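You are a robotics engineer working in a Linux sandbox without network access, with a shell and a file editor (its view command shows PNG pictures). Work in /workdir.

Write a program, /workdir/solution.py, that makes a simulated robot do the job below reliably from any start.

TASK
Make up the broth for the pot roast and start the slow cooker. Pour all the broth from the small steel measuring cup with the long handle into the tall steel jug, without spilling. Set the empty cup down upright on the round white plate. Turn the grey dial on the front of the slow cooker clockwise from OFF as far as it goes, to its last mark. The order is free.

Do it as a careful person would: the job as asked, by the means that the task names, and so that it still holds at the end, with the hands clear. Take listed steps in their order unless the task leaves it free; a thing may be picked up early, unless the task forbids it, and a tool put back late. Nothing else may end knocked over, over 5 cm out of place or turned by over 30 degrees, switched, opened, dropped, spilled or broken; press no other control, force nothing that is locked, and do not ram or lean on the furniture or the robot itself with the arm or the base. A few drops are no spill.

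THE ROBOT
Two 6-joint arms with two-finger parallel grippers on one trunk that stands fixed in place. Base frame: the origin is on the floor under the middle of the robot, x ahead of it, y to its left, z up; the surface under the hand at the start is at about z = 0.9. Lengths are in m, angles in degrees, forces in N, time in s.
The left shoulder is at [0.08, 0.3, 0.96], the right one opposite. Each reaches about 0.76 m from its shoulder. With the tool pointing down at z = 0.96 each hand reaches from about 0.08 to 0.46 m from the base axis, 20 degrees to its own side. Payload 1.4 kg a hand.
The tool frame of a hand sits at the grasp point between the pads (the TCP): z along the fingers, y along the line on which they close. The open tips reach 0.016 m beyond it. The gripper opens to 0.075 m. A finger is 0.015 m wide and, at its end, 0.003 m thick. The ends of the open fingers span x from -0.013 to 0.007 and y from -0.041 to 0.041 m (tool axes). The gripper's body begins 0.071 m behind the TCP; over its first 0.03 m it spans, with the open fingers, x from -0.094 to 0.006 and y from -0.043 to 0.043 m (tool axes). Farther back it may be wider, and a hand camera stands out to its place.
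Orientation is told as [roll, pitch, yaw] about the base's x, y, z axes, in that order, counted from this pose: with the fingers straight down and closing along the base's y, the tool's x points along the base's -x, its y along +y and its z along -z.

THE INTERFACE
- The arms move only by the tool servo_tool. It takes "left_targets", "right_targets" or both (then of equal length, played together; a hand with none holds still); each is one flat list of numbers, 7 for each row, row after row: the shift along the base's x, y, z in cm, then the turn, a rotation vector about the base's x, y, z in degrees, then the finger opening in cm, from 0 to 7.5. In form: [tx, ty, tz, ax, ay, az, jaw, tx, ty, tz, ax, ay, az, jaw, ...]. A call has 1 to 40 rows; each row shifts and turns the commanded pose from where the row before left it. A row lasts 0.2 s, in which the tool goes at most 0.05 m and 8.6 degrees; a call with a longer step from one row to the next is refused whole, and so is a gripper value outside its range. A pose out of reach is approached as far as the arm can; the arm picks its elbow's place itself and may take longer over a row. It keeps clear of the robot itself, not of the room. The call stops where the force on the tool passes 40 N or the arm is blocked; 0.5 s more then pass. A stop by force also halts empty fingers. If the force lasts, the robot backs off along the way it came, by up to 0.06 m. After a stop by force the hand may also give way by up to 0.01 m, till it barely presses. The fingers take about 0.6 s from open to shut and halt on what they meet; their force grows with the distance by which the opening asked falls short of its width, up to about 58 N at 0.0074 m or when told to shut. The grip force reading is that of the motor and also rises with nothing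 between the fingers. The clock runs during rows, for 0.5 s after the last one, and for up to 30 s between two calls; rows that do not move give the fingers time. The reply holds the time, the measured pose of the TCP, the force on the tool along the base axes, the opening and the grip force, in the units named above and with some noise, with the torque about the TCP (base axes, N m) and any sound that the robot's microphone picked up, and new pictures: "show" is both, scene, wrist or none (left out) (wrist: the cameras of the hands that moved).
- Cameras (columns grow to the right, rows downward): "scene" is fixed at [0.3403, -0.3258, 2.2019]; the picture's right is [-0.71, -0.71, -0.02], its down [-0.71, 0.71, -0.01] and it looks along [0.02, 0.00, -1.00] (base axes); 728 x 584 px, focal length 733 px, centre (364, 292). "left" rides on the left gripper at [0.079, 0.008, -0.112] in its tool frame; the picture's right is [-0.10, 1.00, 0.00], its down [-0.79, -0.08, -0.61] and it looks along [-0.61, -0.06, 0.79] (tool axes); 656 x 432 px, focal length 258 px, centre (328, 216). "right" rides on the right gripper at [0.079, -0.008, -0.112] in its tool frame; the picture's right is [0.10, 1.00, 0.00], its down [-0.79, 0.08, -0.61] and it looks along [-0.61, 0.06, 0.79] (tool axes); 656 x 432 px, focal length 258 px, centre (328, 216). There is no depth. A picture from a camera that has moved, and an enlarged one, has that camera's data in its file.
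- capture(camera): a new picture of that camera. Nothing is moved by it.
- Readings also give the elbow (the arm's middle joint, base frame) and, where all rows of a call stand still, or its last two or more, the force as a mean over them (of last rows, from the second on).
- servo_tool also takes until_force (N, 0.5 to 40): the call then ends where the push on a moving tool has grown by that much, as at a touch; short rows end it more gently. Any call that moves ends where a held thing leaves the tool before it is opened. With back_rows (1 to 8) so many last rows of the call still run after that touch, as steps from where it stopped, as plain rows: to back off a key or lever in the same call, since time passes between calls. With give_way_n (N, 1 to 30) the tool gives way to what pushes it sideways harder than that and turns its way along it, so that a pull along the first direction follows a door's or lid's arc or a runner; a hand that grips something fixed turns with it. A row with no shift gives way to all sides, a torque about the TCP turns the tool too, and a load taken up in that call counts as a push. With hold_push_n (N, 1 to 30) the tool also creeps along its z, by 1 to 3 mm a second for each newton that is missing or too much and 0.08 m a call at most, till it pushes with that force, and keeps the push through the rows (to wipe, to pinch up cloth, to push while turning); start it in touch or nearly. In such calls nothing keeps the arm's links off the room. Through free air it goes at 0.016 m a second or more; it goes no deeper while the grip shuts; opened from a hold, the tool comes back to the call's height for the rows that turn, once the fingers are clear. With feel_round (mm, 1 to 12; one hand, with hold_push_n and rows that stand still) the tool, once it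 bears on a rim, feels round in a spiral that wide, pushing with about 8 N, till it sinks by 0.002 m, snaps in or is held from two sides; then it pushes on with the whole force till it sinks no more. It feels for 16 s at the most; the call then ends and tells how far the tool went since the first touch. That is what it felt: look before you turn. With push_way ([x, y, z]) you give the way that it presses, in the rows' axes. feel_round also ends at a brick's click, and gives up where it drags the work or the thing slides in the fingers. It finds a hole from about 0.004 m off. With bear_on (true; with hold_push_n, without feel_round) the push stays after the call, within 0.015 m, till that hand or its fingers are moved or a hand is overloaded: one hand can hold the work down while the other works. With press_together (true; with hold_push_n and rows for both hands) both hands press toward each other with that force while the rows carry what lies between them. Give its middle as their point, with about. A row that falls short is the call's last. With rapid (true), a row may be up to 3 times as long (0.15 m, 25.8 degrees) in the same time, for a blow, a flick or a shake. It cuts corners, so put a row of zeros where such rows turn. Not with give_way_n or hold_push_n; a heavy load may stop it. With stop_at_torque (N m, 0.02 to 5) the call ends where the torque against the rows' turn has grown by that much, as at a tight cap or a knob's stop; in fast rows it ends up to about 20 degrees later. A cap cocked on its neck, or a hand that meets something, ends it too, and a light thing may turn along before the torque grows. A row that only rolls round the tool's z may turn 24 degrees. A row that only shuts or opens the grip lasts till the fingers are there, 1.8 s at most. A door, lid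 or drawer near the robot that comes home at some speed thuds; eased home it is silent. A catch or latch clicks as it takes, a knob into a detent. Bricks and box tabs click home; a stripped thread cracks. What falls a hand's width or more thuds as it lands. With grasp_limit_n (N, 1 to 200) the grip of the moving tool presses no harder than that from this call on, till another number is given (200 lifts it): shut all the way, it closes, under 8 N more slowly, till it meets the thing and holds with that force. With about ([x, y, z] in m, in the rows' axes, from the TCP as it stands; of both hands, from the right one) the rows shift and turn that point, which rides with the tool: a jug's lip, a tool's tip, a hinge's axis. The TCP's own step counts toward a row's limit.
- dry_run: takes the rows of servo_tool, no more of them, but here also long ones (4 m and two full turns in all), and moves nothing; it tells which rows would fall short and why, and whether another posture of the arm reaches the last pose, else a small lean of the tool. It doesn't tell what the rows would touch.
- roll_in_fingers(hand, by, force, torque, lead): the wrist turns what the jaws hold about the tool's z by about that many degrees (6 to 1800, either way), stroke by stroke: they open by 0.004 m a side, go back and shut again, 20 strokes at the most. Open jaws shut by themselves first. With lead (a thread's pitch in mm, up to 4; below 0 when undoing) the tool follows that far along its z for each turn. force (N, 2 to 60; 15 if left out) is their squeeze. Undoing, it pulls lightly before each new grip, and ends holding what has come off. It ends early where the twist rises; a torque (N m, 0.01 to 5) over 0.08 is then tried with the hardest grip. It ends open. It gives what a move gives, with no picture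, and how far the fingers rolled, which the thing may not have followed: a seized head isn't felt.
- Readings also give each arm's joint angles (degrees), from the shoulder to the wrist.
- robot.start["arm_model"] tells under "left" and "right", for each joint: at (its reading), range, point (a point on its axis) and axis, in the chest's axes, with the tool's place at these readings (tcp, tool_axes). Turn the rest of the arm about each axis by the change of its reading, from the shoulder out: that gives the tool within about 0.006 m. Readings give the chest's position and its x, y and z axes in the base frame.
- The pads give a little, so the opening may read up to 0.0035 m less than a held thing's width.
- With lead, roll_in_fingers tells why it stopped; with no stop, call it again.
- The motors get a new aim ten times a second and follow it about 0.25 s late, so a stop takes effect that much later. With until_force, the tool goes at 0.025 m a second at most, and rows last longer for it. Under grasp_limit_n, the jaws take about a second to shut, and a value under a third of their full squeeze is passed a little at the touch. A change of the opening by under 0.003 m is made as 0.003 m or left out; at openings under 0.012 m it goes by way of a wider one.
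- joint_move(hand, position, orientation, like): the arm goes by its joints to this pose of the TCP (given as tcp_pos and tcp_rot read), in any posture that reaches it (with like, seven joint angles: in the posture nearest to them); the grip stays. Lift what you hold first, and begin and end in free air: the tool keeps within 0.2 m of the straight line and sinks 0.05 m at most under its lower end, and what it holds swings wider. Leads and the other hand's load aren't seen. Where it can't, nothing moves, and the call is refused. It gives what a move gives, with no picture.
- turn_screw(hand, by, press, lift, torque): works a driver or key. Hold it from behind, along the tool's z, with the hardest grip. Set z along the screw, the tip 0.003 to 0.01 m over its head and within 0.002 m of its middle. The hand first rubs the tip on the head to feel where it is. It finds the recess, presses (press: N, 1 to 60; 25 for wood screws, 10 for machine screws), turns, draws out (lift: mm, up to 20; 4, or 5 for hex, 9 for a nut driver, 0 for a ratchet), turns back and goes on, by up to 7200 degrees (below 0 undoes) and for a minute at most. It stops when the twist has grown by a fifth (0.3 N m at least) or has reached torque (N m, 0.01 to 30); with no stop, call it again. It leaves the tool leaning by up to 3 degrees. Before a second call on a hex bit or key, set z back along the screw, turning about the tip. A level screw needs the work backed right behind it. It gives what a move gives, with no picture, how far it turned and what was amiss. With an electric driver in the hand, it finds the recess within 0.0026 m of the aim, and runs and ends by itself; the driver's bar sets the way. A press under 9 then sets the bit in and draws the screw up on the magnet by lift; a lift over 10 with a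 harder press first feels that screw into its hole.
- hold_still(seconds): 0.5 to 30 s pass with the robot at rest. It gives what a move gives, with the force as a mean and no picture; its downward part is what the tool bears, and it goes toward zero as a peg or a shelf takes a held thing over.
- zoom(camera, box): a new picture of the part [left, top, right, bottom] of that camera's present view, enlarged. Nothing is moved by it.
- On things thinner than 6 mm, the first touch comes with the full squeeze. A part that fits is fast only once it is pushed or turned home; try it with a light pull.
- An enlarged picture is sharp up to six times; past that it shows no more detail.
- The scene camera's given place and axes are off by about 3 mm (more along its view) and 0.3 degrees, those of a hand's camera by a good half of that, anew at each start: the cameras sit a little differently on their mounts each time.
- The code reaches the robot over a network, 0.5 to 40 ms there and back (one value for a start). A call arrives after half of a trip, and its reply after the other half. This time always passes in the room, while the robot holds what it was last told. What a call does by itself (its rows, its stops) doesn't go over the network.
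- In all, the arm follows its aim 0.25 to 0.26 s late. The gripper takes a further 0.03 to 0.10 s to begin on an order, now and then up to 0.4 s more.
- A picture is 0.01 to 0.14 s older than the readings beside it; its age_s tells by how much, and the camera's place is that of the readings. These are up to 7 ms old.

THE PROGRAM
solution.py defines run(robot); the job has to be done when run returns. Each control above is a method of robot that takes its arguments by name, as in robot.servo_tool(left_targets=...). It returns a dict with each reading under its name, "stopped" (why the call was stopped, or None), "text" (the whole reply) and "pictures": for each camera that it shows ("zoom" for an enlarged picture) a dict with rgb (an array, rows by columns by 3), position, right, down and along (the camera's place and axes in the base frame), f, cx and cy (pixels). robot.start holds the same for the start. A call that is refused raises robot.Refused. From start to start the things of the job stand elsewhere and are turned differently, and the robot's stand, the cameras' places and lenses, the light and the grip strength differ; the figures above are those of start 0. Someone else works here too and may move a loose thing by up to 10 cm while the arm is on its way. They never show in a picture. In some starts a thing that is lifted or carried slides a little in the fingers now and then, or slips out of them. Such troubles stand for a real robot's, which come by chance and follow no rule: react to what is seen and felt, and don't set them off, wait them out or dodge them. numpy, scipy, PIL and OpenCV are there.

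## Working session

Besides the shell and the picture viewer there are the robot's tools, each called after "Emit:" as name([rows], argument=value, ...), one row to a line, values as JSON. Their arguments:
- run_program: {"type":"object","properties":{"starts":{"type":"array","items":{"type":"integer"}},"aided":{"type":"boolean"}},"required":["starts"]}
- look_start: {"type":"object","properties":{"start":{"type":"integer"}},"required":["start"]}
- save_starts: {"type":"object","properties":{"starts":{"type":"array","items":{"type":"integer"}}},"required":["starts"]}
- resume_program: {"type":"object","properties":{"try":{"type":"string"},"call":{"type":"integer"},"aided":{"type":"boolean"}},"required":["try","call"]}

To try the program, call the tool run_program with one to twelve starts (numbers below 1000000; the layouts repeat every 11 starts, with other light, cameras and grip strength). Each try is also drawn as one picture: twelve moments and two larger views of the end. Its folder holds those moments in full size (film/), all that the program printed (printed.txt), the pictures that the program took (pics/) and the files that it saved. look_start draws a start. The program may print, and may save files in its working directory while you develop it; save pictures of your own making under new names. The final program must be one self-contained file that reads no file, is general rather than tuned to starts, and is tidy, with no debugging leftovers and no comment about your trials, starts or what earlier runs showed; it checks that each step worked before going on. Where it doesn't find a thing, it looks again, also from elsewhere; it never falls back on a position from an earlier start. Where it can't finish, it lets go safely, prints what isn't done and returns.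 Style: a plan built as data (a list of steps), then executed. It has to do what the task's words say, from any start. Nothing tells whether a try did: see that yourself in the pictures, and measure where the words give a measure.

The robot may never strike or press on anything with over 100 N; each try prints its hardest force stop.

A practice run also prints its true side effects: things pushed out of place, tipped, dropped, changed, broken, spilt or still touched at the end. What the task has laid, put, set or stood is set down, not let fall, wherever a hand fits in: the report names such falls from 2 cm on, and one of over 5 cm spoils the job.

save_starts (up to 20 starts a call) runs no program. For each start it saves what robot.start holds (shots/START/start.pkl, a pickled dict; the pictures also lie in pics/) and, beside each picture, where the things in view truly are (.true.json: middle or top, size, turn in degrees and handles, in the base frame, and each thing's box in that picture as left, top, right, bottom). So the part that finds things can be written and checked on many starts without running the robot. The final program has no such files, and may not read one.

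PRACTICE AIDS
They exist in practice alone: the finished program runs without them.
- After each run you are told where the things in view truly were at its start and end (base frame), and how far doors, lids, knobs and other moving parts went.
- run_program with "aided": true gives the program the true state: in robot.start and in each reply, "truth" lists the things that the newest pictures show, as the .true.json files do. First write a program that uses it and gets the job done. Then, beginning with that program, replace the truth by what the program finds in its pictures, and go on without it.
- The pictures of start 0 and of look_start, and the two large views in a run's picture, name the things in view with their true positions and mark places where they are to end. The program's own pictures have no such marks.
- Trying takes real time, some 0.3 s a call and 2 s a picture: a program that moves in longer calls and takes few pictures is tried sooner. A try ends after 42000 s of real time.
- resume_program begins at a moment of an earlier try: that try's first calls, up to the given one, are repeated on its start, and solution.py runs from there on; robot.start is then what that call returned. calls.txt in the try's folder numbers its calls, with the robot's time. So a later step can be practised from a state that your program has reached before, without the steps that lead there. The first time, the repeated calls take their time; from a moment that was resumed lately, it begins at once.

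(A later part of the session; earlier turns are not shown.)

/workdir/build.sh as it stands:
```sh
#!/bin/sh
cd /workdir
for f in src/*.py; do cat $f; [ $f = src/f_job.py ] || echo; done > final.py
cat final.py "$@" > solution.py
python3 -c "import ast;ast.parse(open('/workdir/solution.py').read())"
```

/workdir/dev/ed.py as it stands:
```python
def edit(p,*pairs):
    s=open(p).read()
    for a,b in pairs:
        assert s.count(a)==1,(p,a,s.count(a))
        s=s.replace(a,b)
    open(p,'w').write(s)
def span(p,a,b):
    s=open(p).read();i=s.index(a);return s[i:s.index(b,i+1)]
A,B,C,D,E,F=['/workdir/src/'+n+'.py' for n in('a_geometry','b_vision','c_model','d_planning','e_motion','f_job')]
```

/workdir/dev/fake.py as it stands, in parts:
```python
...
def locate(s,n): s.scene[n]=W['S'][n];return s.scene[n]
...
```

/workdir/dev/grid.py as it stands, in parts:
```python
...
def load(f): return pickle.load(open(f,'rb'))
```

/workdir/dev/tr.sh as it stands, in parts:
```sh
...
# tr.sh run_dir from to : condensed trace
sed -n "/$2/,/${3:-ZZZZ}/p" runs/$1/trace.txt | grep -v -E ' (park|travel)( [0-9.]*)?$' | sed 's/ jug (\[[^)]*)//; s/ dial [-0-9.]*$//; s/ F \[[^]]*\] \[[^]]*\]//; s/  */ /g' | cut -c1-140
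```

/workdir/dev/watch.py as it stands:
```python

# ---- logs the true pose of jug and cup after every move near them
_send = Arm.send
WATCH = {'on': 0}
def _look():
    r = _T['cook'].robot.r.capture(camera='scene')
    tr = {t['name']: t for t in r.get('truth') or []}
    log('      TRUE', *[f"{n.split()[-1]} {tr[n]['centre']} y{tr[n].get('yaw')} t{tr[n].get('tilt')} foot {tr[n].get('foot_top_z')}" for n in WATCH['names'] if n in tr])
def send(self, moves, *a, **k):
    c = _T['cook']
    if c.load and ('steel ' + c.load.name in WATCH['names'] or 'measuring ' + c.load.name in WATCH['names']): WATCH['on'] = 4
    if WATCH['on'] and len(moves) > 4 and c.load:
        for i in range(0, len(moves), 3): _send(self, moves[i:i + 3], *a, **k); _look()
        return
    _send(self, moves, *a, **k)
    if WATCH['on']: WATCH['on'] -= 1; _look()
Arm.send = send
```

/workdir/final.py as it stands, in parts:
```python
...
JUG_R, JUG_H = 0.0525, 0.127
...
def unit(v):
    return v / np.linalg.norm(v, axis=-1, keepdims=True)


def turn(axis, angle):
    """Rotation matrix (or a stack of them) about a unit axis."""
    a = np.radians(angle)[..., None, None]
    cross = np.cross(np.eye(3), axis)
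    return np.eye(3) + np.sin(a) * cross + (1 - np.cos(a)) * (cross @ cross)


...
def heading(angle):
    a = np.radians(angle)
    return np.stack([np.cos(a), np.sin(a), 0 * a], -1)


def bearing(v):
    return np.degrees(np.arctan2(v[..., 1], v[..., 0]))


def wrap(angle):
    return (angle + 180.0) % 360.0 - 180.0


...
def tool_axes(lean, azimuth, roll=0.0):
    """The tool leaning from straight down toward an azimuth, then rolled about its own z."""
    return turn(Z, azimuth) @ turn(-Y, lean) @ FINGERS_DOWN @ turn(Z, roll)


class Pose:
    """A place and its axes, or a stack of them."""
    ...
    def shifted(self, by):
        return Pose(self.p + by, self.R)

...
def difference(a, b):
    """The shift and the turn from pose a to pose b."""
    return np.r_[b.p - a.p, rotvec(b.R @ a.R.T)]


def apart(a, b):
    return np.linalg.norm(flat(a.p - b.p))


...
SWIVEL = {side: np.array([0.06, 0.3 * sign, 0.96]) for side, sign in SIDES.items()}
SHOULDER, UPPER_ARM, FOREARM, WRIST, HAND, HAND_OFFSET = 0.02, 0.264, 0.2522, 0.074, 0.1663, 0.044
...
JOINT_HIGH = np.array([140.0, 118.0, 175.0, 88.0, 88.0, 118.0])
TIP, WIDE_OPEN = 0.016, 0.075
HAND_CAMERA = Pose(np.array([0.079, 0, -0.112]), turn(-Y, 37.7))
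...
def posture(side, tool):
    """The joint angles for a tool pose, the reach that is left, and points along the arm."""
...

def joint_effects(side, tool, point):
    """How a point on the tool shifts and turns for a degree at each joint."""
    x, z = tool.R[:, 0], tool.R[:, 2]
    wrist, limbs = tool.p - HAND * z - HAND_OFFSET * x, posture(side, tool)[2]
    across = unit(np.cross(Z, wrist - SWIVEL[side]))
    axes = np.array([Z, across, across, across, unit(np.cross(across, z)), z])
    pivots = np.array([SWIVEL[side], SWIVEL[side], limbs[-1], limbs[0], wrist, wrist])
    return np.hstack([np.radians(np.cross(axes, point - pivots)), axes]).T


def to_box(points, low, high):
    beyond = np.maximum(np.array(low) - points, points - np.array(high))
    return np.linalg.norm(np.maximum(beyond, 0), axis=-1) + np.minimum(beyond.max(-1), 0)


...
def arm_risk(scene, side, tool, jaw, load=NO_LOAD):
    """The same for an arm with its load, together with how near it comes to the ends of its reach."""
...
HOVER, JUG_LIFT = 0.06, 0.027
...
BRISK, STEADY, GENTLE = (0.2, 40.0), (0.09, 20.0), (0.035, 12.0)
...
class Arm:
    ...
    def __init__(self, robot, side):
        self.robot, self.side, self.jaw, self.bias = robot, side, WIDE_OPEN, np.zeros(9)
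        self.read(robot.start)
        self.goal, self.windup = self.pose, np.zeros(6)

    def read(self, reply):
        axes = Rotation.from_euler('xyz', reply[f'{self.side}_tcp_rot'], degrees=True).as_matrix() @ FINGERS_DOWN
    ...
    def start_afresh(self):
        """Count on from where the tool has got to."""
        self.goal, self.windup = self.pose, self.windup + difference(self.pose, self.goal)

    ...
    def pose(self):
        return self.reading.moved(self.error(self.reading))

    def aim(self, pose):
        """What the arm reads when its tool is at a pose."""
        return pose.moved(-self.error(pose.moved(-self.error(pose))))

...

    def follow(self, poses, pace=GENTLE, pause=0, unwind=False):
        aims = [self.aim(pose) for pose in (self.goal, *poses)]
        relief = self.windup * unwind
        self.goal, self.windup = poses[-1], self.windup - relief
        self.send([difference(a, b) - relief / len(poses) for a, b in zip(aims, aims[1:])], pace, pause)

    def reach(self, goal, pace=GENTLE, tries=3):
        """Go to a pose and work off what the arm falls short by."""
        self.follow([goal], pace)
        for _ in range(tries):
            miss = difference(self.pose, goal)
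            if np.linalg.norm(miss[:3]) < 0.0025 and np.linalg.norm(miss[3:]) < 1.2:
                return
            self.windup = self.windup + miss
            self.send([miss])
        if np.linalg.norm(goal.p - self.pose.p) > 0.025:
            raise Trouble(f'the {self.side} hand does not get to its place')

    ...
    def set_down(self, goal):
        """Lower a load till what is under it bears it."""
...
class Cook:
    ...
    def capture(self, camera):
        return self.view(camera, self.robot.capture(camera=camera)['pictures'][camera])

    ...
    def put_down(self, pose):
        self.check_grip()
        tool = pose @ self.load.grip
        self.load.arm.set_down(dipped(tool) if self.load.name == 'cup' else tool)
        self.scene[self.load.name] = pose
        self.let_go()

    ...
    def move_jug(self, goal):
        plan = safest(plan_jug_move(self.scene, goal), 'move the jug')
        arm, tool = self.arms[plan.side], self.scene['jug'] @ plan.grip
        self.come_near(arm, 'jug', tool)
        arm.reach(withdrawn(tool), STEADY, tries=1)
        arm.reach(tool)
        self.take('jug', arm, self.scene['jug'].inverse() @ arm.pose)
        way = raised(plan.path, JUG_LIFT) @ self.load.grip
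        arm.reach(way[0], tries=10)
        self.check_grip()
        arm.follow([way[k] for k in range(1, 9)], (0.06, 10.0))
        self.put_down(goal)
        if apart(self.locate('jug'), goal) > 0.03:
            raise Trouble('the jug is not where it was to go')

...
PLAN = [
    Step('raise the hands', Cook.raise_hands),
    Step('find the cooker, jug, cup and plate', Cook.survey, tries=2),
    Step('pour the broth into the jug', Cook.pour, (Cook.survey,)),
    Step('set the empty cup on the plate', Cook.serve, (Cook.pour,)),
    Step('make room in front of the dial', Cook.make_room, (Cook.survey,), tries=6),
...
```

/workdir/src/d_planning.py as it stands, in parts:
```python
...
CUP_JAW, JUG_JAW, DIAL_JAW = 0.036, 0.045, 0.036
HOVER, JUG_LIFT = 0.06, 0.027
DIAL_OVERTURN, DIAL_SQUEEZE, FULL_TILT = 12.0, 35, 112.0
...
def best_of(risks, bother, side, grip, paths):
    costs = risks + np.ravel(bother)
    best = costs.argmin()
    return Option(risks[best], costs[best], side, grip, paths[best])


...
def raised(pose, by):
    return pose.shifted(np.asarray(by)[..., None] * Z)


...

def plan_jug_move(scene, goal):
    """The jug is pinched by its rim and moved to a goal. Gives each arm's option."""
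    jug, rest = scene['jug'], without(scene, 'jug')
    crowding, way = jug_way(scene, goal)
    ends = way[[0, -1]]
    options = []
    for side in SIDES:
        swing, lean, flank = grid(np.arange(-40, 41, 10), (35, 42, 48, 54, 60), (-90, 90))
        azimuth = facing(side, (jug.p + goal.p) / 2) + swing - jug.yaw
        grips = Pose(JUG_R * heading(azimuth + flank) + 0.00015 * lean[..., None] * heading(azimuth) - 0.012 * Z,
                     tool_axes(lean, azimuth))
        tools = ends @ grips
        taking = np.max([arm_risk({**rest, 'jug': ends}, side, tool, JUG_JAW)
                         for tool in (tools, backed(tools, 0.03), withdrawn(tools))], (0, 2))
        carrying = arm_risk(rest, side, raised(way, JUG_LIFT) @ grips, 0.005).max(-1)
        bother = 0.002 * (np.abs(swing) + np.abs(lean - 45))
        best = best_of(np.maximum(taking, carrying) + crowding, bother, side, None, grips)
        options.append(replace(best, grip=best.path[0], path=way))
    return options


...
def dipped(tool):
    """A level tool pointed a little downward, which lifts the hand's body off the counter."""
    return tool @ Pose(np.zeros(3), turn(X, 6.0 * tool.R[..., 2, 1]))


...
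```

Emit:
resume_program(try="020_start5", call=76)

```text
start 5: the program ran to its end; ended at 177 s after 51 calls; force stops 1, the hardest at 46 N; side effects: none; picture: runs/023_start5/film.png
truly, at the start (base frame, m): measuring cup middle [0.603, -0.009, 0.926], turned 5.0 degrees; steel jug middle [0.631, -0.182, 0.964], turned -44.0 degrees; side plate middle [0.598, 0.278, 0.91], turned 30.0 degrees; heat dial middle [0.786, -0.255, 0.972], turned to -60.0 degrees (shut -60.0, open 60.0); top drawer unit drawer middle [0.712, 0.312, 0.779], slid to 0.0 (shut 0.0, open 0.475); second drawer unit drawer middle [0.712, 0.312, 0.635], slid to 0.0 (shut 0.0, open 0.475); timer key middle [0.795, -0.319, 0.963], slid to -0.0 (shut 0.0, open 0.002); clear key middle [0.795, -0.358, 0.963], slid to -0.0 (shut 0.0, open 0.002); red potato middle [0.813, 0.287, 0.939], turned -45.0 degrees; left pantry cupboard door middle [0.514, -0.151, 0.511], turned to 0.0 degrees (shut 0.0, open 108.0); right pantry cupboard door middle [0.514, -0.449, 0.511], turned to 0.0 degrees (shut 0.0, open 108.0); red potato middle [0.828, 0.384, 0.939], turned -61.0 degrees
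truly, at the end (base frame, m): measuring cup middle [0.544, 0.278, 0.932], turned 173.0 degrees; steel jug middle [0.631, -0.182, 0.964], turned -44.0 degrees; side plate middle [0.598, 0.278, 0.91], turned 30.0 degrees; heat dial middle [0.786, -0.255, 0.972], turned to -60.0 degrees (shut -60.0, open 60.0); clear key middle [0.795, -0.358, 0.963], slid to -0.0 (shut 0.0, open 0.002); timer key middle [0.795, -0.319, 0.963], slid to -0.0 (shut 0.0, open 0.002); onion piece middle [0.869, -0.296, 1.066], turned -6.0 degrees; onion piece middle [0.894, -0.318, 1.066], turned -128.0 degrees; onion piece middle [0.874, -0.223, 1.065], turned -162.0 degrees; onion piece middle [0.908, -0.36, 1.065], turned -114.0 degrees; oval measuring spoon middle [0.906, -0.516, 0.904], turned -168.0 degrees; slow cooker middle [0.944, -0.3, 0.991], turned -90.0 degrees; slow cooker pot middle [0.95, -0.3, 1.036], turned -90.0 degrees; beef roast middle [0.949, -0.275, 1.026], turned -91.0 degrees; onion piece middle [0.958, -0.432, 1.065], turned -150.0 degrees; right pantry cupboard door middle [0.514, -0.449, 0.511], turned to 0.0 degrees (shut 0.0, open 108.0)
truly, parts that move: heat dial turns from -60 (shut) to 60 (open) degrees: -60 at the start, -60 to -60 on the way, -60 at the end; top drawer unit drawer slides from 0 (shut) to 475 (open) mm: 0 at the start, 0 to 0 on the way, 0 at the end; second drawer unit drawer slides from 0 (shut) to 475 (open) mm: 0 at the start, 0 to 0 on the way, 0 at the end; timer key slides from 0 (shut) to 2 (open) mm: -0 at the start, -0 to -0 on the way, -0 at the end; clear key slides from 0 (shut) to 2 (open) mm: -0 at the start, -0 to -0 on the way, -0 at the end; left pantry cupboard door turns from 0 (shut) to 108 (open) degrees: 0 at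 the start, 0 to 0 on the way, 0 at the end; right pantry cupboard door turns from 0 (shut) to 108 (open) degrees: 0 at the start, 0 to 0 on the way, 0 at the end
5  1.1  0.2 -0.2] sl 105 Fz 6.9 
p [ 628. -362.  919.] lag [-15.   3. -58.] [1.  6.5 0.3] dq [ 0.   4.8  1.8 -0.   0.4  0. ] sl 105 Fz 16.0 
p [ 628. -361.  918.] lag [-17.   2. -69.] [1.1 7.6 0.3] dq [-0.1  5.9  2.1 -0.3  0.5 -0.1] sl 105 Fz 19.8 
p [ 629. -362.  917.] lag [-21.   3. -80.] [1.3 8.7 0.3] dq [-0.   6.8  2.7 -0.6  0.4  0.1] sl 105 Fz 24.2 
p [ 629. -362.  911.] lag [-23.   3. -87.] [1.4 9.5 0.2] dq [-0.   7.6  2.5 -0.5  0.4  0.1] sl 105 Fz 25.4 
p [ 629. -363.  910.] lag [-27.   5. -97.] [ 1.6 10.3  0.3] dq [ 0.1  8.4  3.2 -1.2  0.5  0.2] sl 105 Fz 27.3 
p [ 630. -362.  923.] lag [ -31.    4. -122.] [ 1.9 12.4  0.3] dq [-0.1 10.9  3.9 -2.3  0.6  0.1] sl 105 Fz 3.7 stopped in row 1 (right hand): the arm was blocked (hand on 
--- 0.62 50 3
p [ 622. -361.  922.] lag [ -2.   1. -12.] [0.3 1.4 0.1] dq [ 0.1  1.1  0.4 -0.   0.   0.1] sl 105 Fz 8.3 
p [ 622. -361.  922.] lag [-19.   3. -25.] [0.8 6.2 0. ] dq [0.1 1.  0.6 4.6 0.  0.1] sl 105 Fz 4.7 
p [ 621. -361.  922.] lag [-24.   4. -28.] [1.  7.3 0.1] dq [0.1 0.9 0.7 5.8 0.2 0.1] sl 105 Fz 4.1 
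p [ 621. -361.  922.] lag [-28.   4. -31.] [1.1 8.6 0.1] dq [0.1 1.  0.7 7.1 0.2 0.1] sl 105 Fz 4.5 
p [ 621. -361.  921.] lag [-32.   4. -34.] [1.2 9.7 0. ] dq [0.  0.9 0.7 8.1 0.1 0.1] sl 105 Fz 3.7 
p [ 620. -361.  921.] lag [-36.   5. -36.] [ 1.3 10.7  0. ] dq [0.  0.9 0.9 9.  0.1 0.1] sl 105 Fz 3.4 
p [ 619. -361.  921.] lag [-40.   6. -39.] [ 1.4 11.6  0. ] dq [0.1 0.9 1.2 9.6 0.  0.2] sl 105 Fz 3.2 
p [ 618. -361.  921.] lag [-44.   6. -41.] [ 1.5 12.6  0. ] dq [ 0.1  0.9  1.3 10.5  0.1  0.1] sl 105 Fz 5.6 
p [ 618. -362.  920.] lag [-49.   7. -43.] [ 1.7 13.7  0.2] dq [ 0.1  0.9  1.3 11.6  0.2  0.1] sl 105 Fz 3.0 
p [ 616. -361.  920.] lag [-52.   7. -45.] [ 1.7 14.2  0.1] dq [ 0.   0.8  1.8 11.6  0.2  0.1] sl 105 Fz 4.6 
p [ 615. -361.  920.] lag [-56.   8. -47.] [ 1.8 15.3  0. ] dq [ 0.2  0.9  1.9 12.6 -0.   0.2] sl 105 Fz 5.3 
p [ 622. -361.  928.] lag [-68.   8. -58.] [ 2.2 18.9  0. ] dq [ 0.1  1.1  2.1 15.8  0.1  0.2] sl 105 Fz -0.7 stopped in row 1 (right hand): the arm was blocked (hand on 
--- 0.53 25 None
p [ 581. -359.  922.] lag [-51.  -1. -12.] [ 1.8 15.5  0.1] dq [-0.9  2.  -6.2 19.8  0.5 -0.9] sl 82 Fz 8.8 
p [ 580. -361.  911.] lag [-50.   1. -73.] [ 2.  17.4  0.2] dq [-0.7  7.2 -1.1 11.4  0.4 -0.8] sl 108 Fz 30.6 
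p [ 576. -361.  922.] lag [-46.   1. -96.] [ 2.  17.3  0.4] dq [-0.6  9.6  0.6  7.1  0.4 -0.9] sl 111 Fz 5.4 stopped in row 1 (right hand): the force on the tool passed
```

```bash
cd /workdir && cat runs/023_start5/printed.txt | cut -c1-200
```

```text
--- 0.62 50 None
p [ 621. -361.  924.] lag [ -1.   1. -13.] [-0.4  1.6  0.5] dq [ 0.2  1.4 -0.1  0.1 -0.1 -0.6] sl 105 Fz 2.8 
p [ 636. -363.  919.] lag [-16.   3. -81.] [0.3 7.7 0.5] dq [ 0.2  7.4  2.2 -1.9 -0.1 -0.6] sl 123 Fz 23.7 
p [ 636. -363.  918.] lag [-16.   3. -92.] [0.4 7.7 0.6] dq [ 0.2  8.6  2.8 -3.7  0.  -0.6] sl 125 Fz 27.6 
p [ 636. -363.  911.] lag [-16.   3. -97.] [0.3 7.1 0.5] dq [ 0.2  9.5  3.4 -5.7 -0.1 -0.6] sl 127 Fz 32.9 
p [ 635. -363.  923.] lag [ -15.    3. -121.] [0.4 7.3 0.6] dq [ 0.2 12.3  4.3 -9.3  0.  -0.6] sl 128 Fz 2.3 stopped in row 1 (right hand): the arm was blocked (hand on 
--- 0.62 50 1
p [ 626. -361.  923.] lag [ -6.   1. -13.] [0.2 2.2 0.3] dq [ 0.   0.7  0.5  1.1  0.2 -0.2] sl 105 Fz 6.9 
p [ 628. -362.  919.] lag [-15.   3. -58.] [1.  6.5 0.3] dq [ 0.   4.8  1.8 -0.   0.4  0. ] sl 105 Fz 16.0 
p [ 628. -361.  918.] lag [-17.   2. -69.] [1.1 7.6 0.3] dq [-0.1  5.9  2.1 -0.3  0.5 -0.1] sl 105 Fz 19.8 
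p [ 629. -362.  917.] lag [-21.   3. -80.] [1.3 8.7 0.3] dq [-0.   6.8  2.7 -0.6  0.4  0.1] sl 105 Fz 24.2 
p [ 629. -362.  911.] lag [-23.   3. -87.] [1.4 9.5 0.2] dq [-0.   7.6  2.5 -0.5  0.4  0.1] sl 105 Fz 25.4 
p [ 629. -363.  910.] lag [-27.   5. -97.] [ 1.6 10.3  0.3] dq [ 0.1  8.4  3.2 -1.2  0.5  0.2] sl 105 Fz 27.3 
p [ 630. -362.  923.] lag [ -31.    4. -122.] [ 1.9 12.4  0.3] dq [-0.1 10.9  3.9 -2.3  0.6  0.1] sl 105 Fz 3.7 stopped in row 1 (right hand): the arm was blocked (hand on 
--- 0.62 50 3
p [ 622. -361.  922.] lag [ -2.   1. -12.] [0.3 1.4 0.1] dq [ 0.1  1.1  0.4 -0.   0.   0.1] sl 105 Fz 8.3 
p [ 622. -361.  922.] lag [-19.   3. -25.] [0.8 6.2 0. ] dq [0.1 1.  0.6 4.6 0.  0.1] sl 105 Fz 4.7 
p [ 621. -361.  922.] lag [-24.   4. -28.] [1.  7.3 0.1] dq [0.1 0.9 0.7 5.8 0.2 0.1] sl 105 Fz 4.1 
p [ 621. -361.  922.] lag [-28.   4. -31.] [1.1 8.6 0.1] dq [0.1 1.  0.7 7.1 0.2 0.1] sl 105 Fz 4.5 
p [ 621. -361.  921.] lag [-32.   4. -34.] [1.2 9.7 0. ] dq [0.  0.9 0.7 8.1 0.1 0.1] sl 105 Fz 3.7 
p [ 620. -361.  921.] lag [-36.   5. -36.] [ 1.3 10.7  0. ] dq [0.  0.9 0.9 9.  0.1 0.1] sl 105 Fz 3.4 
p [ 619. -361.  921.] lag [-40.   6. -39.] [ 1.4 11.6  0. ] dq [0.1 0.9 1.2 9.6 0.  0.2] sl 105 Fz 3.2 
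p [ 618. -361.  921.] lag [-44.   6. -41.] [ 1.5 12.6  0. ] dq [ 0.1  0.9  1.3 10.5  0.1  0.1] sl 105 Fz 5.6 
p [ 618. -362.  920.] lag [-49.   7. -43.] [ 1.7 13.7  0.2] dq [ 0.1  0.9  1.3 11.6  0.2  0.1] sl 105 Fz 3.0 
p [ 616. -361.  920.] lag [-52.   7. -45.] [ 1.7 14.2  0.1] dq [ 0.   0.8  1.8 11.6  0.2  0.1] sl 105 Fz 4.6 
p [ 615. -361.  920.] lag [-56.   8. -47.] [ 1.8 15.3  0. ] dq [ 0.2  0.9  1.9 12.6 -0.   0.2] sl 105 Fz 5.3 
p [ 622. -361.  928.] lag [-68.   8. -58.] [ 2.2 18.9  0. ] dq [ 0.1  1.1  2.1 15.8  0.1  0.2] sl 105 Fz -0.7 stopped in row 1 (right hand): the arm was blocked (hand on 
--- 0.53 25 None
p [ 581. -359.  922.] lag [-51.  -1. -12.] [ 1.8 15.5  0.1] dq [-0.9  2.  -6.2 19.8  0.5 -0.9] sl 82 Fz 8.8 
p [ 580. -361.  911.] lag [-50.   1. -73.] [ 2.  17.4  0.2] dq [-0.7  7.2 -1.1 11.4  0.4 -0.8] sl 108 Fz 30.6 
p [ 576. -361.  922.] lag [-46.   1. -96.] [ 2.  17.3  0.4] dq [-0.6  9.6  0.6  7.1  0.4 -0.9] sl 111 Fz 5.4 stopped in row 1 (right hand): the force on the tool passed 
```

```bash
cd /workdir && sed -n '/STEP make room/,/STEP turn/p' runs/019_start5/trace.txt | grep -v -E ' (park|travel)( [0-9.]*)?$' | sed 's/ cup (\[[^)]*)//; s/ dial [-0-9.]*$//; s/  */ /g' | cut -c1-170; cat runs/019_start5/printed.txt | head; ls runs/019_start5 runs/019_start5/film
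```

```text
 119.3 STEP make room in front of the dial
 119.3 locate jug
 119.3 pic p21_sz # 72 jug ([0.631, -0.182, 0.964], -44.0, 0)
 119.3 jug [ 0.639 -0.188 1.027] yaw 136 merit 0.67
 119.3 safest reach the dial: right risk 0.49 cost 0.49 lean 70 at [-0.028 -0. 0.003]
 119.3 safest move the jug aside: right risk 0.28 cost 0.84 lean 54 at [-0.047 0.024 -0.012]
 119.3 move_jug
 119.3 safest move the jug: right risk 0.28 cost 0.32 lean 54 at [-0.047 0.024 -0.012]
 126.1 r # 73 20 [ 0.622 -0.244 1.086] err [-3. -0. 2.] [ 1.5 0.3 -0.6] gap 0.045 0.0 F [-10.8, -1.2, -6.5] [-0.01, -0.06, 0.01] 
 126.1 confirm jug
 126.1 pic p22_sz # 74 jug ([0.631, -0.182, 0.964], -44.0, 0)
 126.1 jug [ 0.639 -0.187 1.027] yaw 138 merit 0.56
 126.1 pic p23_r # 75 jug ([0.631, -0.182, 0.964], -44.0, 0)
 126.1 sight merit 0.70 shift [ 1.022 -1.237 2.656] turn [1.9 0. 0.9]
 126.1 learn [ 0.5 0.6 0.1 1.7 0.6 -1.5] [2. 6. 0.]
 127.3 r # 76 1 [ 0.625 -0.241 1.074] err [-0. 3. 0.] [ 0.2 0.4 -0.1] gap 0.045 0.1 F [-4.5, -0.4, -1.9] [0.06, -0.01, -0.02] 
 128.0 r # 77 1 [ 0.625 -0.244 1.074] err [ 0. -0. 1.] [-0.2 0.3 0.2] gap 0.045 0.0 F [3.1, 1.2, 2.7] [0.04, 0.08, -0.04] 
 130.5 r # 78 10 [ 0.657 -0.241 1.02 ] err [ 0. -3. 5.] [-0.3 -0. 0.2] gap 0.045 0.1 F [5.4, 0.0, 3.6] [0.0, 0.07, -0.01] 
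 131.2 r # 79 1 [ 0.657 -0.239 1.015] err [ 1. -0. -0.] [-0.3 -0. 0.3] gap 0.045 0.0 F [0.9, -0.4, 1.9] [-0.02, 0.05, 0.02] 
 132.6 r # 80 3 [ 0.657 -0.236 1.015] err [ 0. 2. -0.] [0.4 0.2 0.7] gap 0.0071 54.0 F [-1.1, -0.8, 1.5] [0.23, 0.12, 0.21] 
 133.8 r # 81 3 [ 0.655 -0.237 1.018] err [ -3. 2. -15.] [0.8 1.5 0.1] gap 0.0068 54.3 F [2.6, -0.1, 0.0] [0.25, 0.04, 0.13] 
 134.9 r # 82 3 [ 0.653 -0.238 1.019] err [ -4. 1. -14.] [ 0.3 2.2 -0.1] gap 0.0065 53.6 F [-8.6, 0.8, -6.4] [0.24, -0.08, -0.02] 
 136.0 r # 83 3 [ 0.653 -0.238 1.02 ] err [ -4. 1. -12.] [-0.2 2.4 -0.1] gap 0.0065 54.3 F [-9.6, -0.4, -8.7] [0.12, -0.13, -0.02] 
 136.9 r # 84 2 [ 0.654 -0.238 1.022] err [ -3. 1. -10.] [-0.8 2.4 0.4] gap 0.0065 53.6 F [10.7, 1.0, 1.5] [0.1, 0.36, 0.21] 
 137.9 r # 85 2 [ 0.656 -0.241 1.024] err [-1. -2. -9.] [-1. 1.7 0.2] gap 0.0065 53.9 F [11.8, 1.4, 0.3] [-0.06, 0.25, -0.01] 
 142.0 r # 86 18 [ 0.612 -0.08 1.041] err [ 8. -22. 8.] [-4.9 -3. -1.3] gap 0.0053 54.0 F [-5.2, -3.8, -0.8] [-0.13, -0.13, 0.02] 
 142.0 put_down
 142.7 r # 87 1 [ 0.612 -0.08 1.041] err [ 8. -22. 10.] [-4.9 -3. -1.3] gap 0.0053 53.5 F [1.8, -1.1, 0.3] [-0.16, -0.01, 0.04] 
 144.0 r # 88 4 [ 0.604 -0.061 1.035] err [ 1. -2. 4.] [-0.5 -0.8 -1.4] gap 0.0053 53.7 F [-11.7, -7.9, -4.5] [-0.23, -0.33, -0.09] 
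 144.8 r # 89 1 [ 0.605 -0.058 1.034] err [1. 0. 3.] [ 0.3 -0.4 -0.5] gap 0.0053 54.2 F [1.4, -0.4, 0.1] [-0.29, -0.16, -0.07] 
 146.8 r # 90 7 [ 0.604 -0.062 1.03 ] err [ 1. -3. 9.] [ 1. -0.3 -1.3] gap 0.0053 53.9 F [3.7, 1.7, 4.6] [0.06, -0.01, 0.14] 
 147.5 r # 91 1 [ 0.604 -0.063 1.029] err [ 1. -4. 14.] [ 1.2 -0.5 -1.4] gap 0.0053 53.4 F [2.7, 1.7, 5.1] [0.03, 0.01, 0.15] 
 148.2 r # 92 1 [ 0.604 -0.062 1.029] err [ 1. -4. 8.] [ 1.1 -0.4 -1.5] gap 0.0053 53.3 F [-7.9, -4.3, -0.3] [0.05, -0.34, 0.04] 
 148.2 let_go
 149.5 r # 93 3 [ 0.604 -0.062 1.027] err [ 1. -3. 6.] [ 1.3 0.3 -1.8] gap 0.0453 0.0 F [-4.3, -2.7, -3.0] [-0.04, -0.08, -0.03] 
 152.2 r # 94 11 [ 0.557 -0.063 1.067] err [ 1. 6. -8.] [0.2 0.8 0.9] gap 0.0453 0.0 F [7.6, 3.0, 2.9] [0.03, -0.06, 0.06] 
 153.3 r # 95 2 [ 0.555 -0.066 1.111] err [-2. 3. 1.] [0.6 0.1 0.9] gap 0.0453 0.0 F [-10.1, -5.6, -7.7] [0.06, -0.07, 0.02] 
 158.8 r # 96 24 [ 0.17 -0.491 1.121] err [-0. -1. 1.] [ 1.4 -0.1 -1.6] gap 0.0453 0.1 F [2.1, -0.1, 1.6] [-0.02, 0.0, -0.11] 
 158.8 locate jug
 158.8 pic p24_sz # 97 jug ([0.587, -0.008, 0.964], -51.0, 0)
 158.8 jug [ 0.593 -0.017 1.027] yaw 126 merit 0.65
 158.8 STEP turn the dial to its last mark
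Trying to put the jug back: the jug is not where it was to go.
runs/019_start5:
calls.txt
film
film.png
p01_s.jpg
p01_s.pkl
p02_sz.jpg
p02_sz.pkl
p03_sz.jpg
p03_sz.pkl
p04_sz.jpg
p04_sz.pkl
p05_sz.jpg
p05_sz.pkl
p06_sz.jpg
p06_sz.pkl
p07_sz.jpg
p07_sz.pkl
p08_sz.jpg
p08_sz.pkl
p09_sz.jpg
p09_sz.pkl
p10_l.jpg
p10_l.pkl
p11_sz.jpg
p11_sz.pkl
p12_sz.jpg
p12_sz.pkl
p13_r.jpg
p13_r.pkl
p14_sz.jpg
p14_sz.pkl
p15_sz.jpg
p15_sz.pkl
p16_sz.jpg
p16_sz.pkl
p17_sz.jpg
p17_sz.pkl
p18_sz.jpg
p18_sz.pkl
p19_sz.jpg
p19_sz.pkl
p20_sz.jpg
p20_sz.pkl
p21_sz.jpg
p21_sz.pkl
p22_sz.jpg
p22_sz.pkl
p23_r.jpg
p23_r.pkl
p24_sz.jpg
p24_sz.pkl
p25_r.jpg
p25_r.pkl
p26_rz.jpg
p26_rz.pkl
p27_r.jpg
p27_r.pkl
p28_rz.jpg
p28_rz.pkl
p29_sz.jpg
p29_sz.pkl
p30_sz.jpg
p30_sz.pkl
p31_r.jpg
p31_r.pkl
p32_sz.jpg
p32_sz.pkl
p33_sz.jpg
p33_sz.pkl
p34_sz.jpg
p34_sz.pkl
p35_r.jpg
p35_r.pkl
p36_sz.jpg
p36_sz.pkl
pics
printed.txt
solution.py
trace.txt

runs/019_start5/film:
00_0s.png
01_20s.png
02_38s.png
03_56s.png
04_74s.png
05_103s.png
06_126s.png
07_150s.png
08_179s.png
09_202s.png
10_237s.png
11_267s.png
```

```bash
cd /workdir && rm -rf /tmp/src_v3 && cp -r src /tmp/src_v3 && python3 - <<'EOF'
exec(open('/workdir/dev/ed.py').read())
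edit(C,(span(C,'def joint_effects','def to_box'),'''def joint_axes(side, tool):
    """Each joint's axis and a point on it."""
    x, z = tool.R[:, 0], tool.R[:, 2]
    wrist, limbs = tool.p - HAND * z - HAND_OFFSET * x, posture(side, tool)[2]
    across = unit(np.cross(Z, wrist - SWIVEL[side]))
    return (np.array([Z, across, across, across, unit(np.cross(across, z)), z]),
            np.array([SWIVEL[side], SWIVEL[side], limbs[-1], limbs[0], wrist, wrist]))


def joint_effects(side, tool, point):
    """How a point on the tool shifts and turns for a degree at each joint."""
    axes, pivots = joint_axes(side, tool)
    return np.hstack([np.radians(np.cross(axes, point - pivots)), axes]).T


def braced(side, tool, force):
    """The command that makes the soft joints exert a force with the tool at this pose."""
    axes, pivots = joint_axes(side, tool)
    yields = np.degrees(np.cross(axes, tool.p - pivots) @ force / STIFFNESS)
    for axis, pivot, angle in zip(axes[::-1], pivots[::-1], yields[::-1]):
        tool = Pose(pivot, turn(axis, angle)) @ tool.shifted(-pivot)
    return tool


'''),
('TIP, WIDE_OPEN =','STIFFNESS = np.array([80.0, 80.0, 80.0, 10.0, 10.0, 10.0])\nTIP, WIDE_OPEN ='))
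edit(E,('''        self.goal, self.windup = self.pose, np.zeros(6)

    def read''','''        self.goal, self.windup, self.force = self.pose, np.zeros(6), np.zeros(3)

    def read'''),
('''                self.goal, self.windup = self.pose, np.zeros(6)
''','''                self.goal, self.windup, self.force = self.pose, np.zeros(6), np.zeros(3)
'''),
(span(E,'    def follow','    def reach'),'''    def follow(self, poses, pace=GENTLE, pause=0, unwind=False, force=None):
        """Go through poses; on the way the windup may be let out and the force on the load changed."""
        forces = np.linspace(self.force, self.force if force is None else force, len(poses) + 1)
        aims = [braced(self.side, self.aim(pose), push) for pose, push in zip((self.goal, *poses), forces)]
        relief = self.windup * unwind
        self.goal, self.windup, self.force = poses[-1], self.windup - relief, forces[-1]
        self.send([difference(a, b) - relief / len(poses) for a, b in zip(aims, aims[1:])], pace, pause)

'''))
edit(D,('''def plan_jug_move(scene, goal):
    """The jug is pinched by its rim and moved to a goal. Gives each arm's option."""''','''def plan_jug_move(scene, goal):
    """The jug is pinched by its rim and drawn to a goal. Gives each arm's option.

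    Pushed by its rim it would tip, so the fingers take it on the side to which it goes.
    """'''),
('''        carrying = arm_risk(rest, side, raised(way, JUG_LIFT) @ grips, 0.005).max(-1)
        bother = 0.002 * (np.abs(swing) + np.abs(lean - 45))
        best = best_of(np.maximum(taking, carrying) + crowding, bother, side, None, grips)
''','''        drawing = arm_risk(rest, side, way @ grips, 0.005).max(-1)
        askew = np.abs(wrap(jug.yaw + azimuth + flank - bearing(goal.p - jug.p)))
        bother = 0.002 * (np.abs(swing) + np.abs(lean - 45)) + (askew / 70) ** 2
        best = best_of(np.maximum(taking, drawing) + crowding, bother, side, None, grips)
'''),
('HOVER, JUG_LIFT = 0.06, 0.027','HOVER, JUG_RELIEF = 0.06, 4.0'))
edit(F,(span(F,'        way = raised(plan.path, JUG_LIFT)','        if apart(self.locate(\'jug\'), goal)'),'''        way = plan.path @ self.load.grip
        arm.follow([way[0]], force=JUG_RELIEF * Z)
        arm.follow([way[k] for k in range(1, 9)], (0.05, 10.0))
        arm.reach(way[-1])
        self.put_down(goal)
'''),
('''        tool = pose @ self.load.grip
        self.load.arm.set_down(dipped(tool) if self.load.name == 'cup' else tool)
''','''        arm, tool = self.load.arm, pose @ self.load.grip
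        if self.load.name == 'cup':
            arm.set_down(dipped(tool))
        else:
            arm.start_afresh()
            arm.follow([arm.goal], unwind=True, force=np.zeros(3))
'''))
EOF
cat > dev/w_jug.py <<'EOF'
WATCH['names'] = ['steel jug']
PLAN[:] = [replace(s, needs=(), tries=2) for s in PLAN if s.action in (Cook.survey, Cook.make_room, Cook.return_jug)]
_i0 = Cook.__init__
def _i1(self, robot):
    robot.start['pictures'] = robot.r.capture(camera='scene')['pictures']; _i0(self, robot)
Cook.__init__ = _i1
EOF
sed -i 's/range(0, len(moves), 3): _send(self, moves\[i:i + 3\]/range(0, len(moves), 2): _send(self, moves[i:i + 2]/' dev/watch.py
./build.sh dev/trace.py dev/watch.py dev/w_jug.py; python3 dev/fake.py 2>&1 | cut -c1-260
```

```text
0 cup:r r0.41 c1.00 phi100 | pour:r r0.00 | jug>[-0.13  0.24] | move:r r0.28 | jug>[-0.13  0.01] | move:r r0.28 serve r0.46 dial r0.36 T136 cpu6 
1 cup:l r0.36 c0.86 phi40 | pour:l r0.00 | jug>[-0.2   0.27] | move:r r0.24 | jug>[-0.23  0.14] | move:r r0.23 serve r0.49 dial r0.36 T137 cpu6 
2 cup:r r0.35 c0.84 phi40 | pour:r r0.00 | jug>[-0.17 -0.24] | move:r r0.24 | jug>[-0.14  0.03] | move:r r0.25 serve r0.48 dial r0.36 T148 cpu6 
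3 cup:r r0.46 c1.35 phi90 | pour:r r0.00 | jug>[-0.2  -0.27] | move:r r0.28 | jug>[-0.22  0.04] | move:r r0.26 serve r0.74 dial r0.72 T157 cpu6 
4 swing:l r0.38 86>156 | cup:r r0.35 c0.84 phi40 | pour:r r0.00 | jug>[-0.2   0.27] | move:r r0.33 | jug>[-0.12  0.12] | move:r r0.54 serve r0.49 dial r0.57 T181 cpu8 
5 swing:r r0.31 5>60 | cup:r r0.39 c1.69 phi120 | pour:r r0.01 | rest | cup:l r0.49 c0.84 phi70 | jug>[-0.2   0.24] | move:r r0.32 | jug>[-0.15  0.06] | move:r r0.29 serve r0.49 dial r0.57 T210 cpu11 
6 cup:r r0.37 c0.87 phi30 | pour:r r0.00 | jug>[-0.17  0.27] | move:l r0.29 | jug>[-0.2   0.09] | move:r r0.29 serve r0.50 dial r0.36 T151 cpu5 
7 swing:l r0.14 -3>-63 | cup:r r0.36 c0.85 phi60 | pour:r r0.00 | jug>[-0.13 -0.21] | move:r r0.33 | jug>[-0.12 -0.04] | move:r r0.33 serve r0.48 dial r0.72 T184 cpu10 
8 cup:l r0.35 c0.86 phi70 | pour:l r0.01 | jug>[-0.2  -0.24] | move:r r0.28 | jug>[-0.21  0.07] | move:r r0.28 serve r0.49 dial r0.72 T151 cpu5 
9 cup:r r0.36 c0.84 phi40 | pour:r r0.00 | jug>[-0.2   0.24] | move:r r0.30 | jug>[-0.17 -0.  ] | move:r r0.28 serve r0.48 dial r0.54 T156 cpu5 
10 cup:r r0.71 c1.65 phi120 | pour:r r0.00 | jug>[-0.2   0.24] | move:r r0.35 | jug>[-0.18  0.  ] | move:r r0.29 serve r0.79 dial r0.57 T157 cpu5 
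```

Emit:
resume_program(try="019_start5", call=69, aided=true)

```text
start 5: the program ran to its end; ended at 200 s after 83 calls; force stops 0; side effects: none; picture: runs/024_start5/film.png
truly, at the start (base frame, m): measuring cup middle [0.603, -0.009, 0.926], turned 5.0 degrees; steel jug middle [0.631, -0.182, 0.964], turned -44.0 degrees; side plate middle [0.598, 0.278, 0.91], turned 30.0 degrees; heat dial middle [0.786, -0.255, 0.972], turned to -60.0 degrees (shut -60.0, open 60.0); top drawer unit drawer middle [0.712, 0.312, 0.779], slid to 0.0 (shut 0.0, open 0.475); second drawer unit drawer middle [0.712, 0.312, 0.635], slid to 0.0 (shut 0.0, open 0.475); timer key middle [0.795, -0.319, 0.963], slid to -0.0 (shut 0.0, open 0.002); clear key middle [0.795, -0.358, 0.963], slid to -0.0 (shut 0.0, open 0.002); red potato middle [0.813, 0.287, 0.939], turned -45.0 degrees; left pantry cupboard door middle [0.514, -0.151, 0.511], turned to 0.0 degrees (shut 0.0, open 108.0); right pantry cupboard door middle [0.514, -0.449, 0.511], turned to 0.0 degrees (shut 0.0, open 108.0); red potato middle [0.828, 0.384, 0.939], turned -61.0 degrees
truly, at the end (base frame, m): measuring cup middle [0.544, 0.278, 0.932], turned 173.0 degrees; steel jug middle [0.64, -0.171, 0.964], turned -52.0 degrees; side plate middle [0.598, 0.278, 0.91], turned 30.0 degrees; heat dial middle [0.786, -0.255, 0.972], turned to -60.0 degrees (shut -60.0, open 60.0)
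truly, parts that move: heat dial turns from -60 (shut) to 60 (open) degrees: -60 at the start, -60 to -60 on the way, -60 at the end; top drawer unit drawer slides from 0 (shut) to 475 (open) mm: 0 at the start, 0 to 0 on the way, 0 at the end; second drawer unit drawer slides from 0 (shut) to 475 (open) mm: 0 at the start, 0 to 0 on the way, 0 at the end; timer key slides from 0 (shut) to 2 (open) mm: -0 at the start, -0 to -0 on the way, -0 at the end; clear key slides from 0 (shut) to 2 (open) mm: -0 at the start, -0 to -0 on the way, -0 at the end; left pantry cupboard door turns from 0 (shut) to 108 (open) degrees: 0 at the start, 0 to 0 on the way, 0 at the end; right pantry cupboard door turns from 0 (shut) to 108 (open) degrees: 0 at the start, 0 to 0 on the way, 0 at the end; dial turns from 0 (shut) to 355 (open) degrees: 0 at the start, 0 to 0 on the way, 0 at the end
```

```bash
cd /workdir && cat > dev/tj.sh <<'EOF'
sed -n "/$2/,/${3:-ZZZZ}/p" runs/$1/trace.txt | grep -v -E ' (park|travel|locate|confirm)( [a-z0-9.]*)?$' | grep -v ' pic ' | sed 's/ F \[[^]]*\] \[[^]]*\]//; s/  */ /g' | awk '/TRUE/{ $1=""; printf " |%s", $0; next} {printf "\n%s", $0}' | sed 's/TRUE jug//; s/ stops so far.*|/ |/' | cut -c1-190
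EOF
sh dev/tj.sh 024_start5 'STEP make'
```

```text
 0.0 STEP make room in front of the dial
 0.0 jug [ 0.639 -0.188 1.027] yaw 136 merit 0.66
 0.0 safest reach the dial: right risk 0.49 cost 0.49 lean 70 at [-0.028 -0. 0.003]
 0.0 safest move the jug aside: right risk 0.32 cost 0.74 lean 60 at [ 0.043 -0.031 -0.012]
 0.0 move_jug
 0.0 safest move the jug: right risk 0.32 cost 0.35 lean 60 at [ 0.043 -0.031 -0.012]
 128.2 r # 7 19 [ 0.512 -0.181 1.144] err [-1. -2. 2.] [ 0.9 -0.5 -0.5] gap 0.045 0.0 
 128.2 jug [ 0.642 -0.186 1.027] yaw 138 merit 0.57
 128.2 sight merit 0.69 shift [ 3.464 -3.411 14.634] turn [ 3. -1.9 0.2]
 128.2 learn [ 0.7 0.7 0.6 0.8 1.1 -1. ] [ 1. 4. -0.]
 130.6 r # 10 7 [ 0.598 -0.15 1.075] err [ 1. -2. 5.] [-0.9 -0.3 0.1] gap 0.045 0.1 
 131.3 r # 11 1 [ 0.597 -0.148 1.069] err [-0. -0. -1.] [-0.2 0.3 -0.1] gap 0.045 0.0 
 133.8 r # 12 10 [ 0.625 -0.133 1.01 ] err [-4. 2. -5.] [0. 0.9 0.5] gap 0.045 0.1 
 134.5 r # 13 1 [ 0.631 -0.133 1.016] err [1. 2. 1.] [ 0.4 -0.5 0.2] gap 0.045 0.0 
 135.2 r # 14 1 [ 0.63 -0.135 1.015] err [ 1. 1. -0.] [ 0. -0.2 -0.2] gap 0.045 0.1 
 136.8 r # 15 3 [ 0.631 -0.139 1.015] err [ 2. -3. 0.] [ 0.1 0.1 -1. ] gap 0.0062 54.3 
 138.7 r # 16 7 [ 0.631 -0.138 1.017] err [ 1. -3. 2.] [ 0.2 -0.2 -0.5] gap 0.0062 54.2  |  [0.634, -0.183, 0.965] y-39.0 t1 foot [0.899, 1.03]
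 140.4 r # 17 6 [ 0.618 -0.094 1.017] err [ 40. -140. 2.] [-0. -0.3 -0.4] gap 0.0062 54.0  |  [0.622, -0.14, 0.965] y-39.0 t1 foot [0.899, 1.031]
 142.1 r # 18 6 [ 0.605 -0.049 1.018] err [ 28. -94. 3.] [ 0. -0.2 -0.2] gap 0.0062 54.5  |  [0.609, -0.094, 0.965] y-38.0 t1 foot [0.899, 1.031]
 143.9 r # 19 6 [ 0.592 -0.004 1.018] err [ 15. -49. 3.] [ 0. -0.8 -0.3] gap 0.0062 54.6  |  [0.598, -0.05, 0.965] y-39.0 t2 foot [0.898, 1.032]
 145.6 r # 20 6 [0.58 0.039 1.018] err [ 2. -6. 3.] [ 0.3 -0.6 -0.2] gap 0.0062 53.9  |  [0.586, -0.007, 0.965] y-38.0 t2 foot [0.898, 1.032]
 146.3 r # 21 1 [0.58 0.039 1.018] err [ 2. -6. 4.] [ 0.3 -0.6 -0.2] gap 0.0062 53.7  |  [0.586, -0.007, 0.965] y-38.0 t2 foot [0.898, 1.032]
 147.3 r # 22 2 [0.578 0.042 1.018] err [ 1. -3. 3.] [-0.1 -0.7 -0.6] gap 0.0062 54.0  |  [0.584, -0.005, 0.965] y-39.0 t2 foot [0.898, 1.032]
 148.0 r # 23 1 [0.578 0.044 1.018] err [ 1. -1. 3.] [-0. -0.3 -0.6] gap 0.0062 54.0  |  [0.584, -0.003, 0.965] y-39.0 t2 foot [0.898, 1.032]
 148.8 r # 24 1 [0.578 0.045 1.018] err [ 1. -1. 3.] [ 0. -0.2 -0.5] gap 0.0062 53.7  |  [0.584, -0.003, 0.965] y-39.0 t2 foot [0.898, 1.032]
 148.8 put_down
 150.3 r # 25 5 [0.578 0.043 1.017] err [ 0. -2. -1.] [ 0. -0.1 -0.4] gap 0.0062 54.0  |  [0.584, -0.003, 0.965] y-39.0 t2 foot [0.898, 1.032]
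 150.3 let_go
 151.6 r # 26 3 [0.579 0.043 1.016] err [ 1. -2. -2.] [ 0.1 -0.3 -0.4] gap 0.0453 0.1  |  [0.585, -0.004, 0.964] y-39.0 t0 foot [0.9, 1.028]
 154.4 r # 27 11 [0.53 0.029 1.054] err [ 1. 3. -3.] [0.1 0.3 0.6] gap 0.0453 0.0  |  [0.585, -0.004, 0.964] y-39.0 t0 foot [0.9, 1.028]
 155.3 r # 28 2 [0.528 0.027 1.098] err [-2. 1. 6.] [ 0.7 -0.5 0.7] gap 0.0453 0.2  |  [0.585, -0.004, 0.964] y-39.0 t0 foot [0.9, 1.028]
 161.7 r # 29 28 [ 0.169 -0.493 1.122] err [-1. -3. 2.] [-0.1 -1. -0.6] gap 0.0453 0.0 
 161.7 jug [ 0.596 -0.01 1.027] yaw 140 merit 0.65
 161.7 STEP put the jug back
 161.7 jug [ 0.596 -0.01 1.027] yaw 140 merit 0.66
 161.7 move_jug
 161.7 safest move the jug: right risk 0.30 cost 0.33 lean 54 at [-0.049 0.019 -0.012]
 167.2 r # 32 21 [ 0.487 -0.078 1.142] err [-4. -2. 0.] [ 0.2 -0.1 -0.4] gap 0.0453 0.1 
 167.2 jug [ 0.595 -0.01 1.027] yaw 140 merit 0.67
 167.2 sight merit 0.70 shift [-1.466 -0.212 2.082] turn [ 1.3 0.1 -0.6]
 167.2 learn [ 0.8 0.9 0.6 0.7 1.2 -2.1] [2. 5. 0.]
 169.6 r # 35 7 [ 0.59 -0.066 1.075] err [-1. 1. 1.] [ 0. 0.2 -0.1] gap 0.0453 0.0 
 172.2 r # 36 10 [ 0.623 -0.053 1.023] err [2. 3. 8.] [ 0.5 -0.7 -0.1] gap 0.0453 0.0 
 173.2 r # 37 2 [ 0.622 -0.055 1.01 ] err [ 1. 1. -5.] [-0.3 0.4 0.1] gap 0.0453 0.0 
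 173.9 r # 38 1 [ 0.622 -0.056 1.01 ] err [ 1. 1. -5.] [-0.3 0.5 -0.1] gap 0.0453 0.0 
 174.6 r # 39 1 [ 0.622 -0.056 1.01 ] err [ 1. -0. -5.] [-0.2 0.3 -0.1] gap 0.0453 0.1 
 176.1 r # 40 3 [ 0.621 -0.056 1.01 ] err [ 0. 0. -5.] [-0. 0.4 0.3] gap 0.0077 54.7 
 178.0 r # 41 7 [ 0.62 -0.057 1.012] err [-2. -0. 2.] [0.1 0.4 0.2] gap 0.0074 54.0  |  [0.586, -0.004, 0.964] y-40.0 t1 foot [0.899, 1.03]
 179.8 r # 42 6 [ 0.63 -0.092 1.013] err [-32. 144. 3.] [1. 0.1 4. ] gap 0.0068 54.3  |  [0.598, -0.035, 0.966] y-42.0 t3 foot [0.899, 1.033]
 181.5 r # 43 6 [ 0.643 -0.138 1.017] err [-19. 99. 7.] [ 1.2 -0.5 2.9] gap 0.0059 54.1  |  [0.616, -0.075, 0.968] y-49.0 t5 foot [0.899, 1.036]
 183.2 r # 44 6 [ 0.651 -0.186 1.016] err [-11. 50. 6.] [ 0.5 -0.4 1.6] gap 0.0059 53.8  |  [0.626, -0.124, 0.967] y-50.0 t4 foot [0.899, 1.035]
 185.0 r # 45 6 [ 0.658 -0.232 1.016] err [-4. 4. 6.] [-0.2 0.2 0.3] gap 0.0059 53.6  |  [0.634, -0.171, 0.966] y-51.0 t3 foot [0.899, 1.034]
 185.7 r # 46 1 [ 0.658 -0.232 1.016] err [-4. 4. 6.] [-0.2 0.2 0.3] gap 0.0059 53.7  |  [0.634, -0.171, 0.966] y-51.0 t3 foot [0.899, 1.034]
 186.7 r # 47 2 [ 0.659 -0.234 1.016] err [-3. 2. 6.] [0.1 0.1 0.5] gap 0.0059 54.4  |  [0.634, -0.172, 0.967] y-51.0 t3 foot [0.899, 1.034]
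 187.4 r # 48 1 [ 0.662 -0.235 1.015] err [-0. 1. 5.] [ 0.4 -0.6 0.5] gap 0.0059 54.5  |  [0.637, -0.173, 0.967] y-51.0 t4 foot [0.899, 1.034]
 188.2 r # 49 1 [ 0.662 -0.236 1.015] err [-0. 1. 5.] [ 0.4 -0.5 0.2] gap 0.0059 53.8  |  [0.637, -0.173, 0.967] y-51.0 t3 foot [0.899, 1.034]
 188.2 put_down
 189.8 r # 50 5 [ 0.661 -0.234 1.014] err [-1. 2. -1.] [0. 0.2 0.1] gap 0.0059 53.7  |  [0.637, -0.173, 0.967] y-51.0 t4 foot [0.9, 1.034]
 189.8 let_go
 191.3 r # 51 3 [ 0.662 -0.234 1.016] err [-0. 2. 1.] [ 0.1 -0.3 -0. ] gap 0.045 0.1  |  [0.64, -0.171, 0.964] y-52.0 t0 foot [0.9, 1.028]
 194.1 r # 52 11 [ 0.619 -0.248 1.057] err [ 4. -1. -5.] [ 0.1 0.2 -0.6] gap 0.045 0.0  |  [0.64, -0.171, 0.964] y-52.0 t0 foot [0.9, 1.028]
 195.0 r # 53 2 [ 0.613 -0.248 1.102] err [-2. -1. 4.] [ 0.1 -0.8 -0.7] gap 0.045 0.0  |  [0.64, -0.171, 0.964] y-52.0 t0 foot [0.9, 1.028]
 199.8 r # 54 20 [ 0.173 -0.492 1.125] err [ 3. -1. 5.] [-0.1 -0.8 0.3] gap 0.045 0.1 
 199.8 jug [ 0.646 -0.18 1.027] yaw 126 merit 0.66
 199.8 jug [ 0.646 -0.18 1.027] yaw 126 merit 0.66
```

```bash
cd /workdir && cp /tmp/src_v3/c_model.py /tmp/src_v3/e_motion.py src/ && python3 - <<'EOF'
exec(open('/workdir/dev/ed.py').read())
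edit(D,('HOVER, JUG_RELIEF = 0.06, 4.0','HOVER, JUG_RELIEF = 0.06, 0.018'),
('''        grips = Pose(JUG_R * heading(azimuth + flank) + 0.00015 * lean[..., None] * heading(azimuth) - 0.012 * Z,
                     tool_axes(lean, azimuth))
''','''        grips = Pose(JUG_R * heading(azimuth + flank) - 0.012 * Z, tool_axes(lean, azimuth))
'''),
('''    Pushed by its rim it would tip, so the fingers take it on the side to which it goes.
''','''    It is too heavy to be lifted at arm's length, and pushed by its rim it would tip. So the fingers
    take it on the side to which it goes and bear a part of its weight.
'''))
edit(F,(span(F,'        way = plan.path @ self.load.grip','        self.put_down(goal)'),'''        way = raised(plan.path, JUG_RELIEF) @ self.load.grip
        arm.follow([way[k] for k in range(9)], (0.05, 10.0))
'''),
('''            arm.start_afresh()
            arm.follow([arm.goal], unwind=True, force=np.zeros(3))
''','''            arm.follow([tool])
'''))
EOF
./build.sh dev/trace.py dev/watch.py dev/w_jug.py
```

```text
(no output)
```

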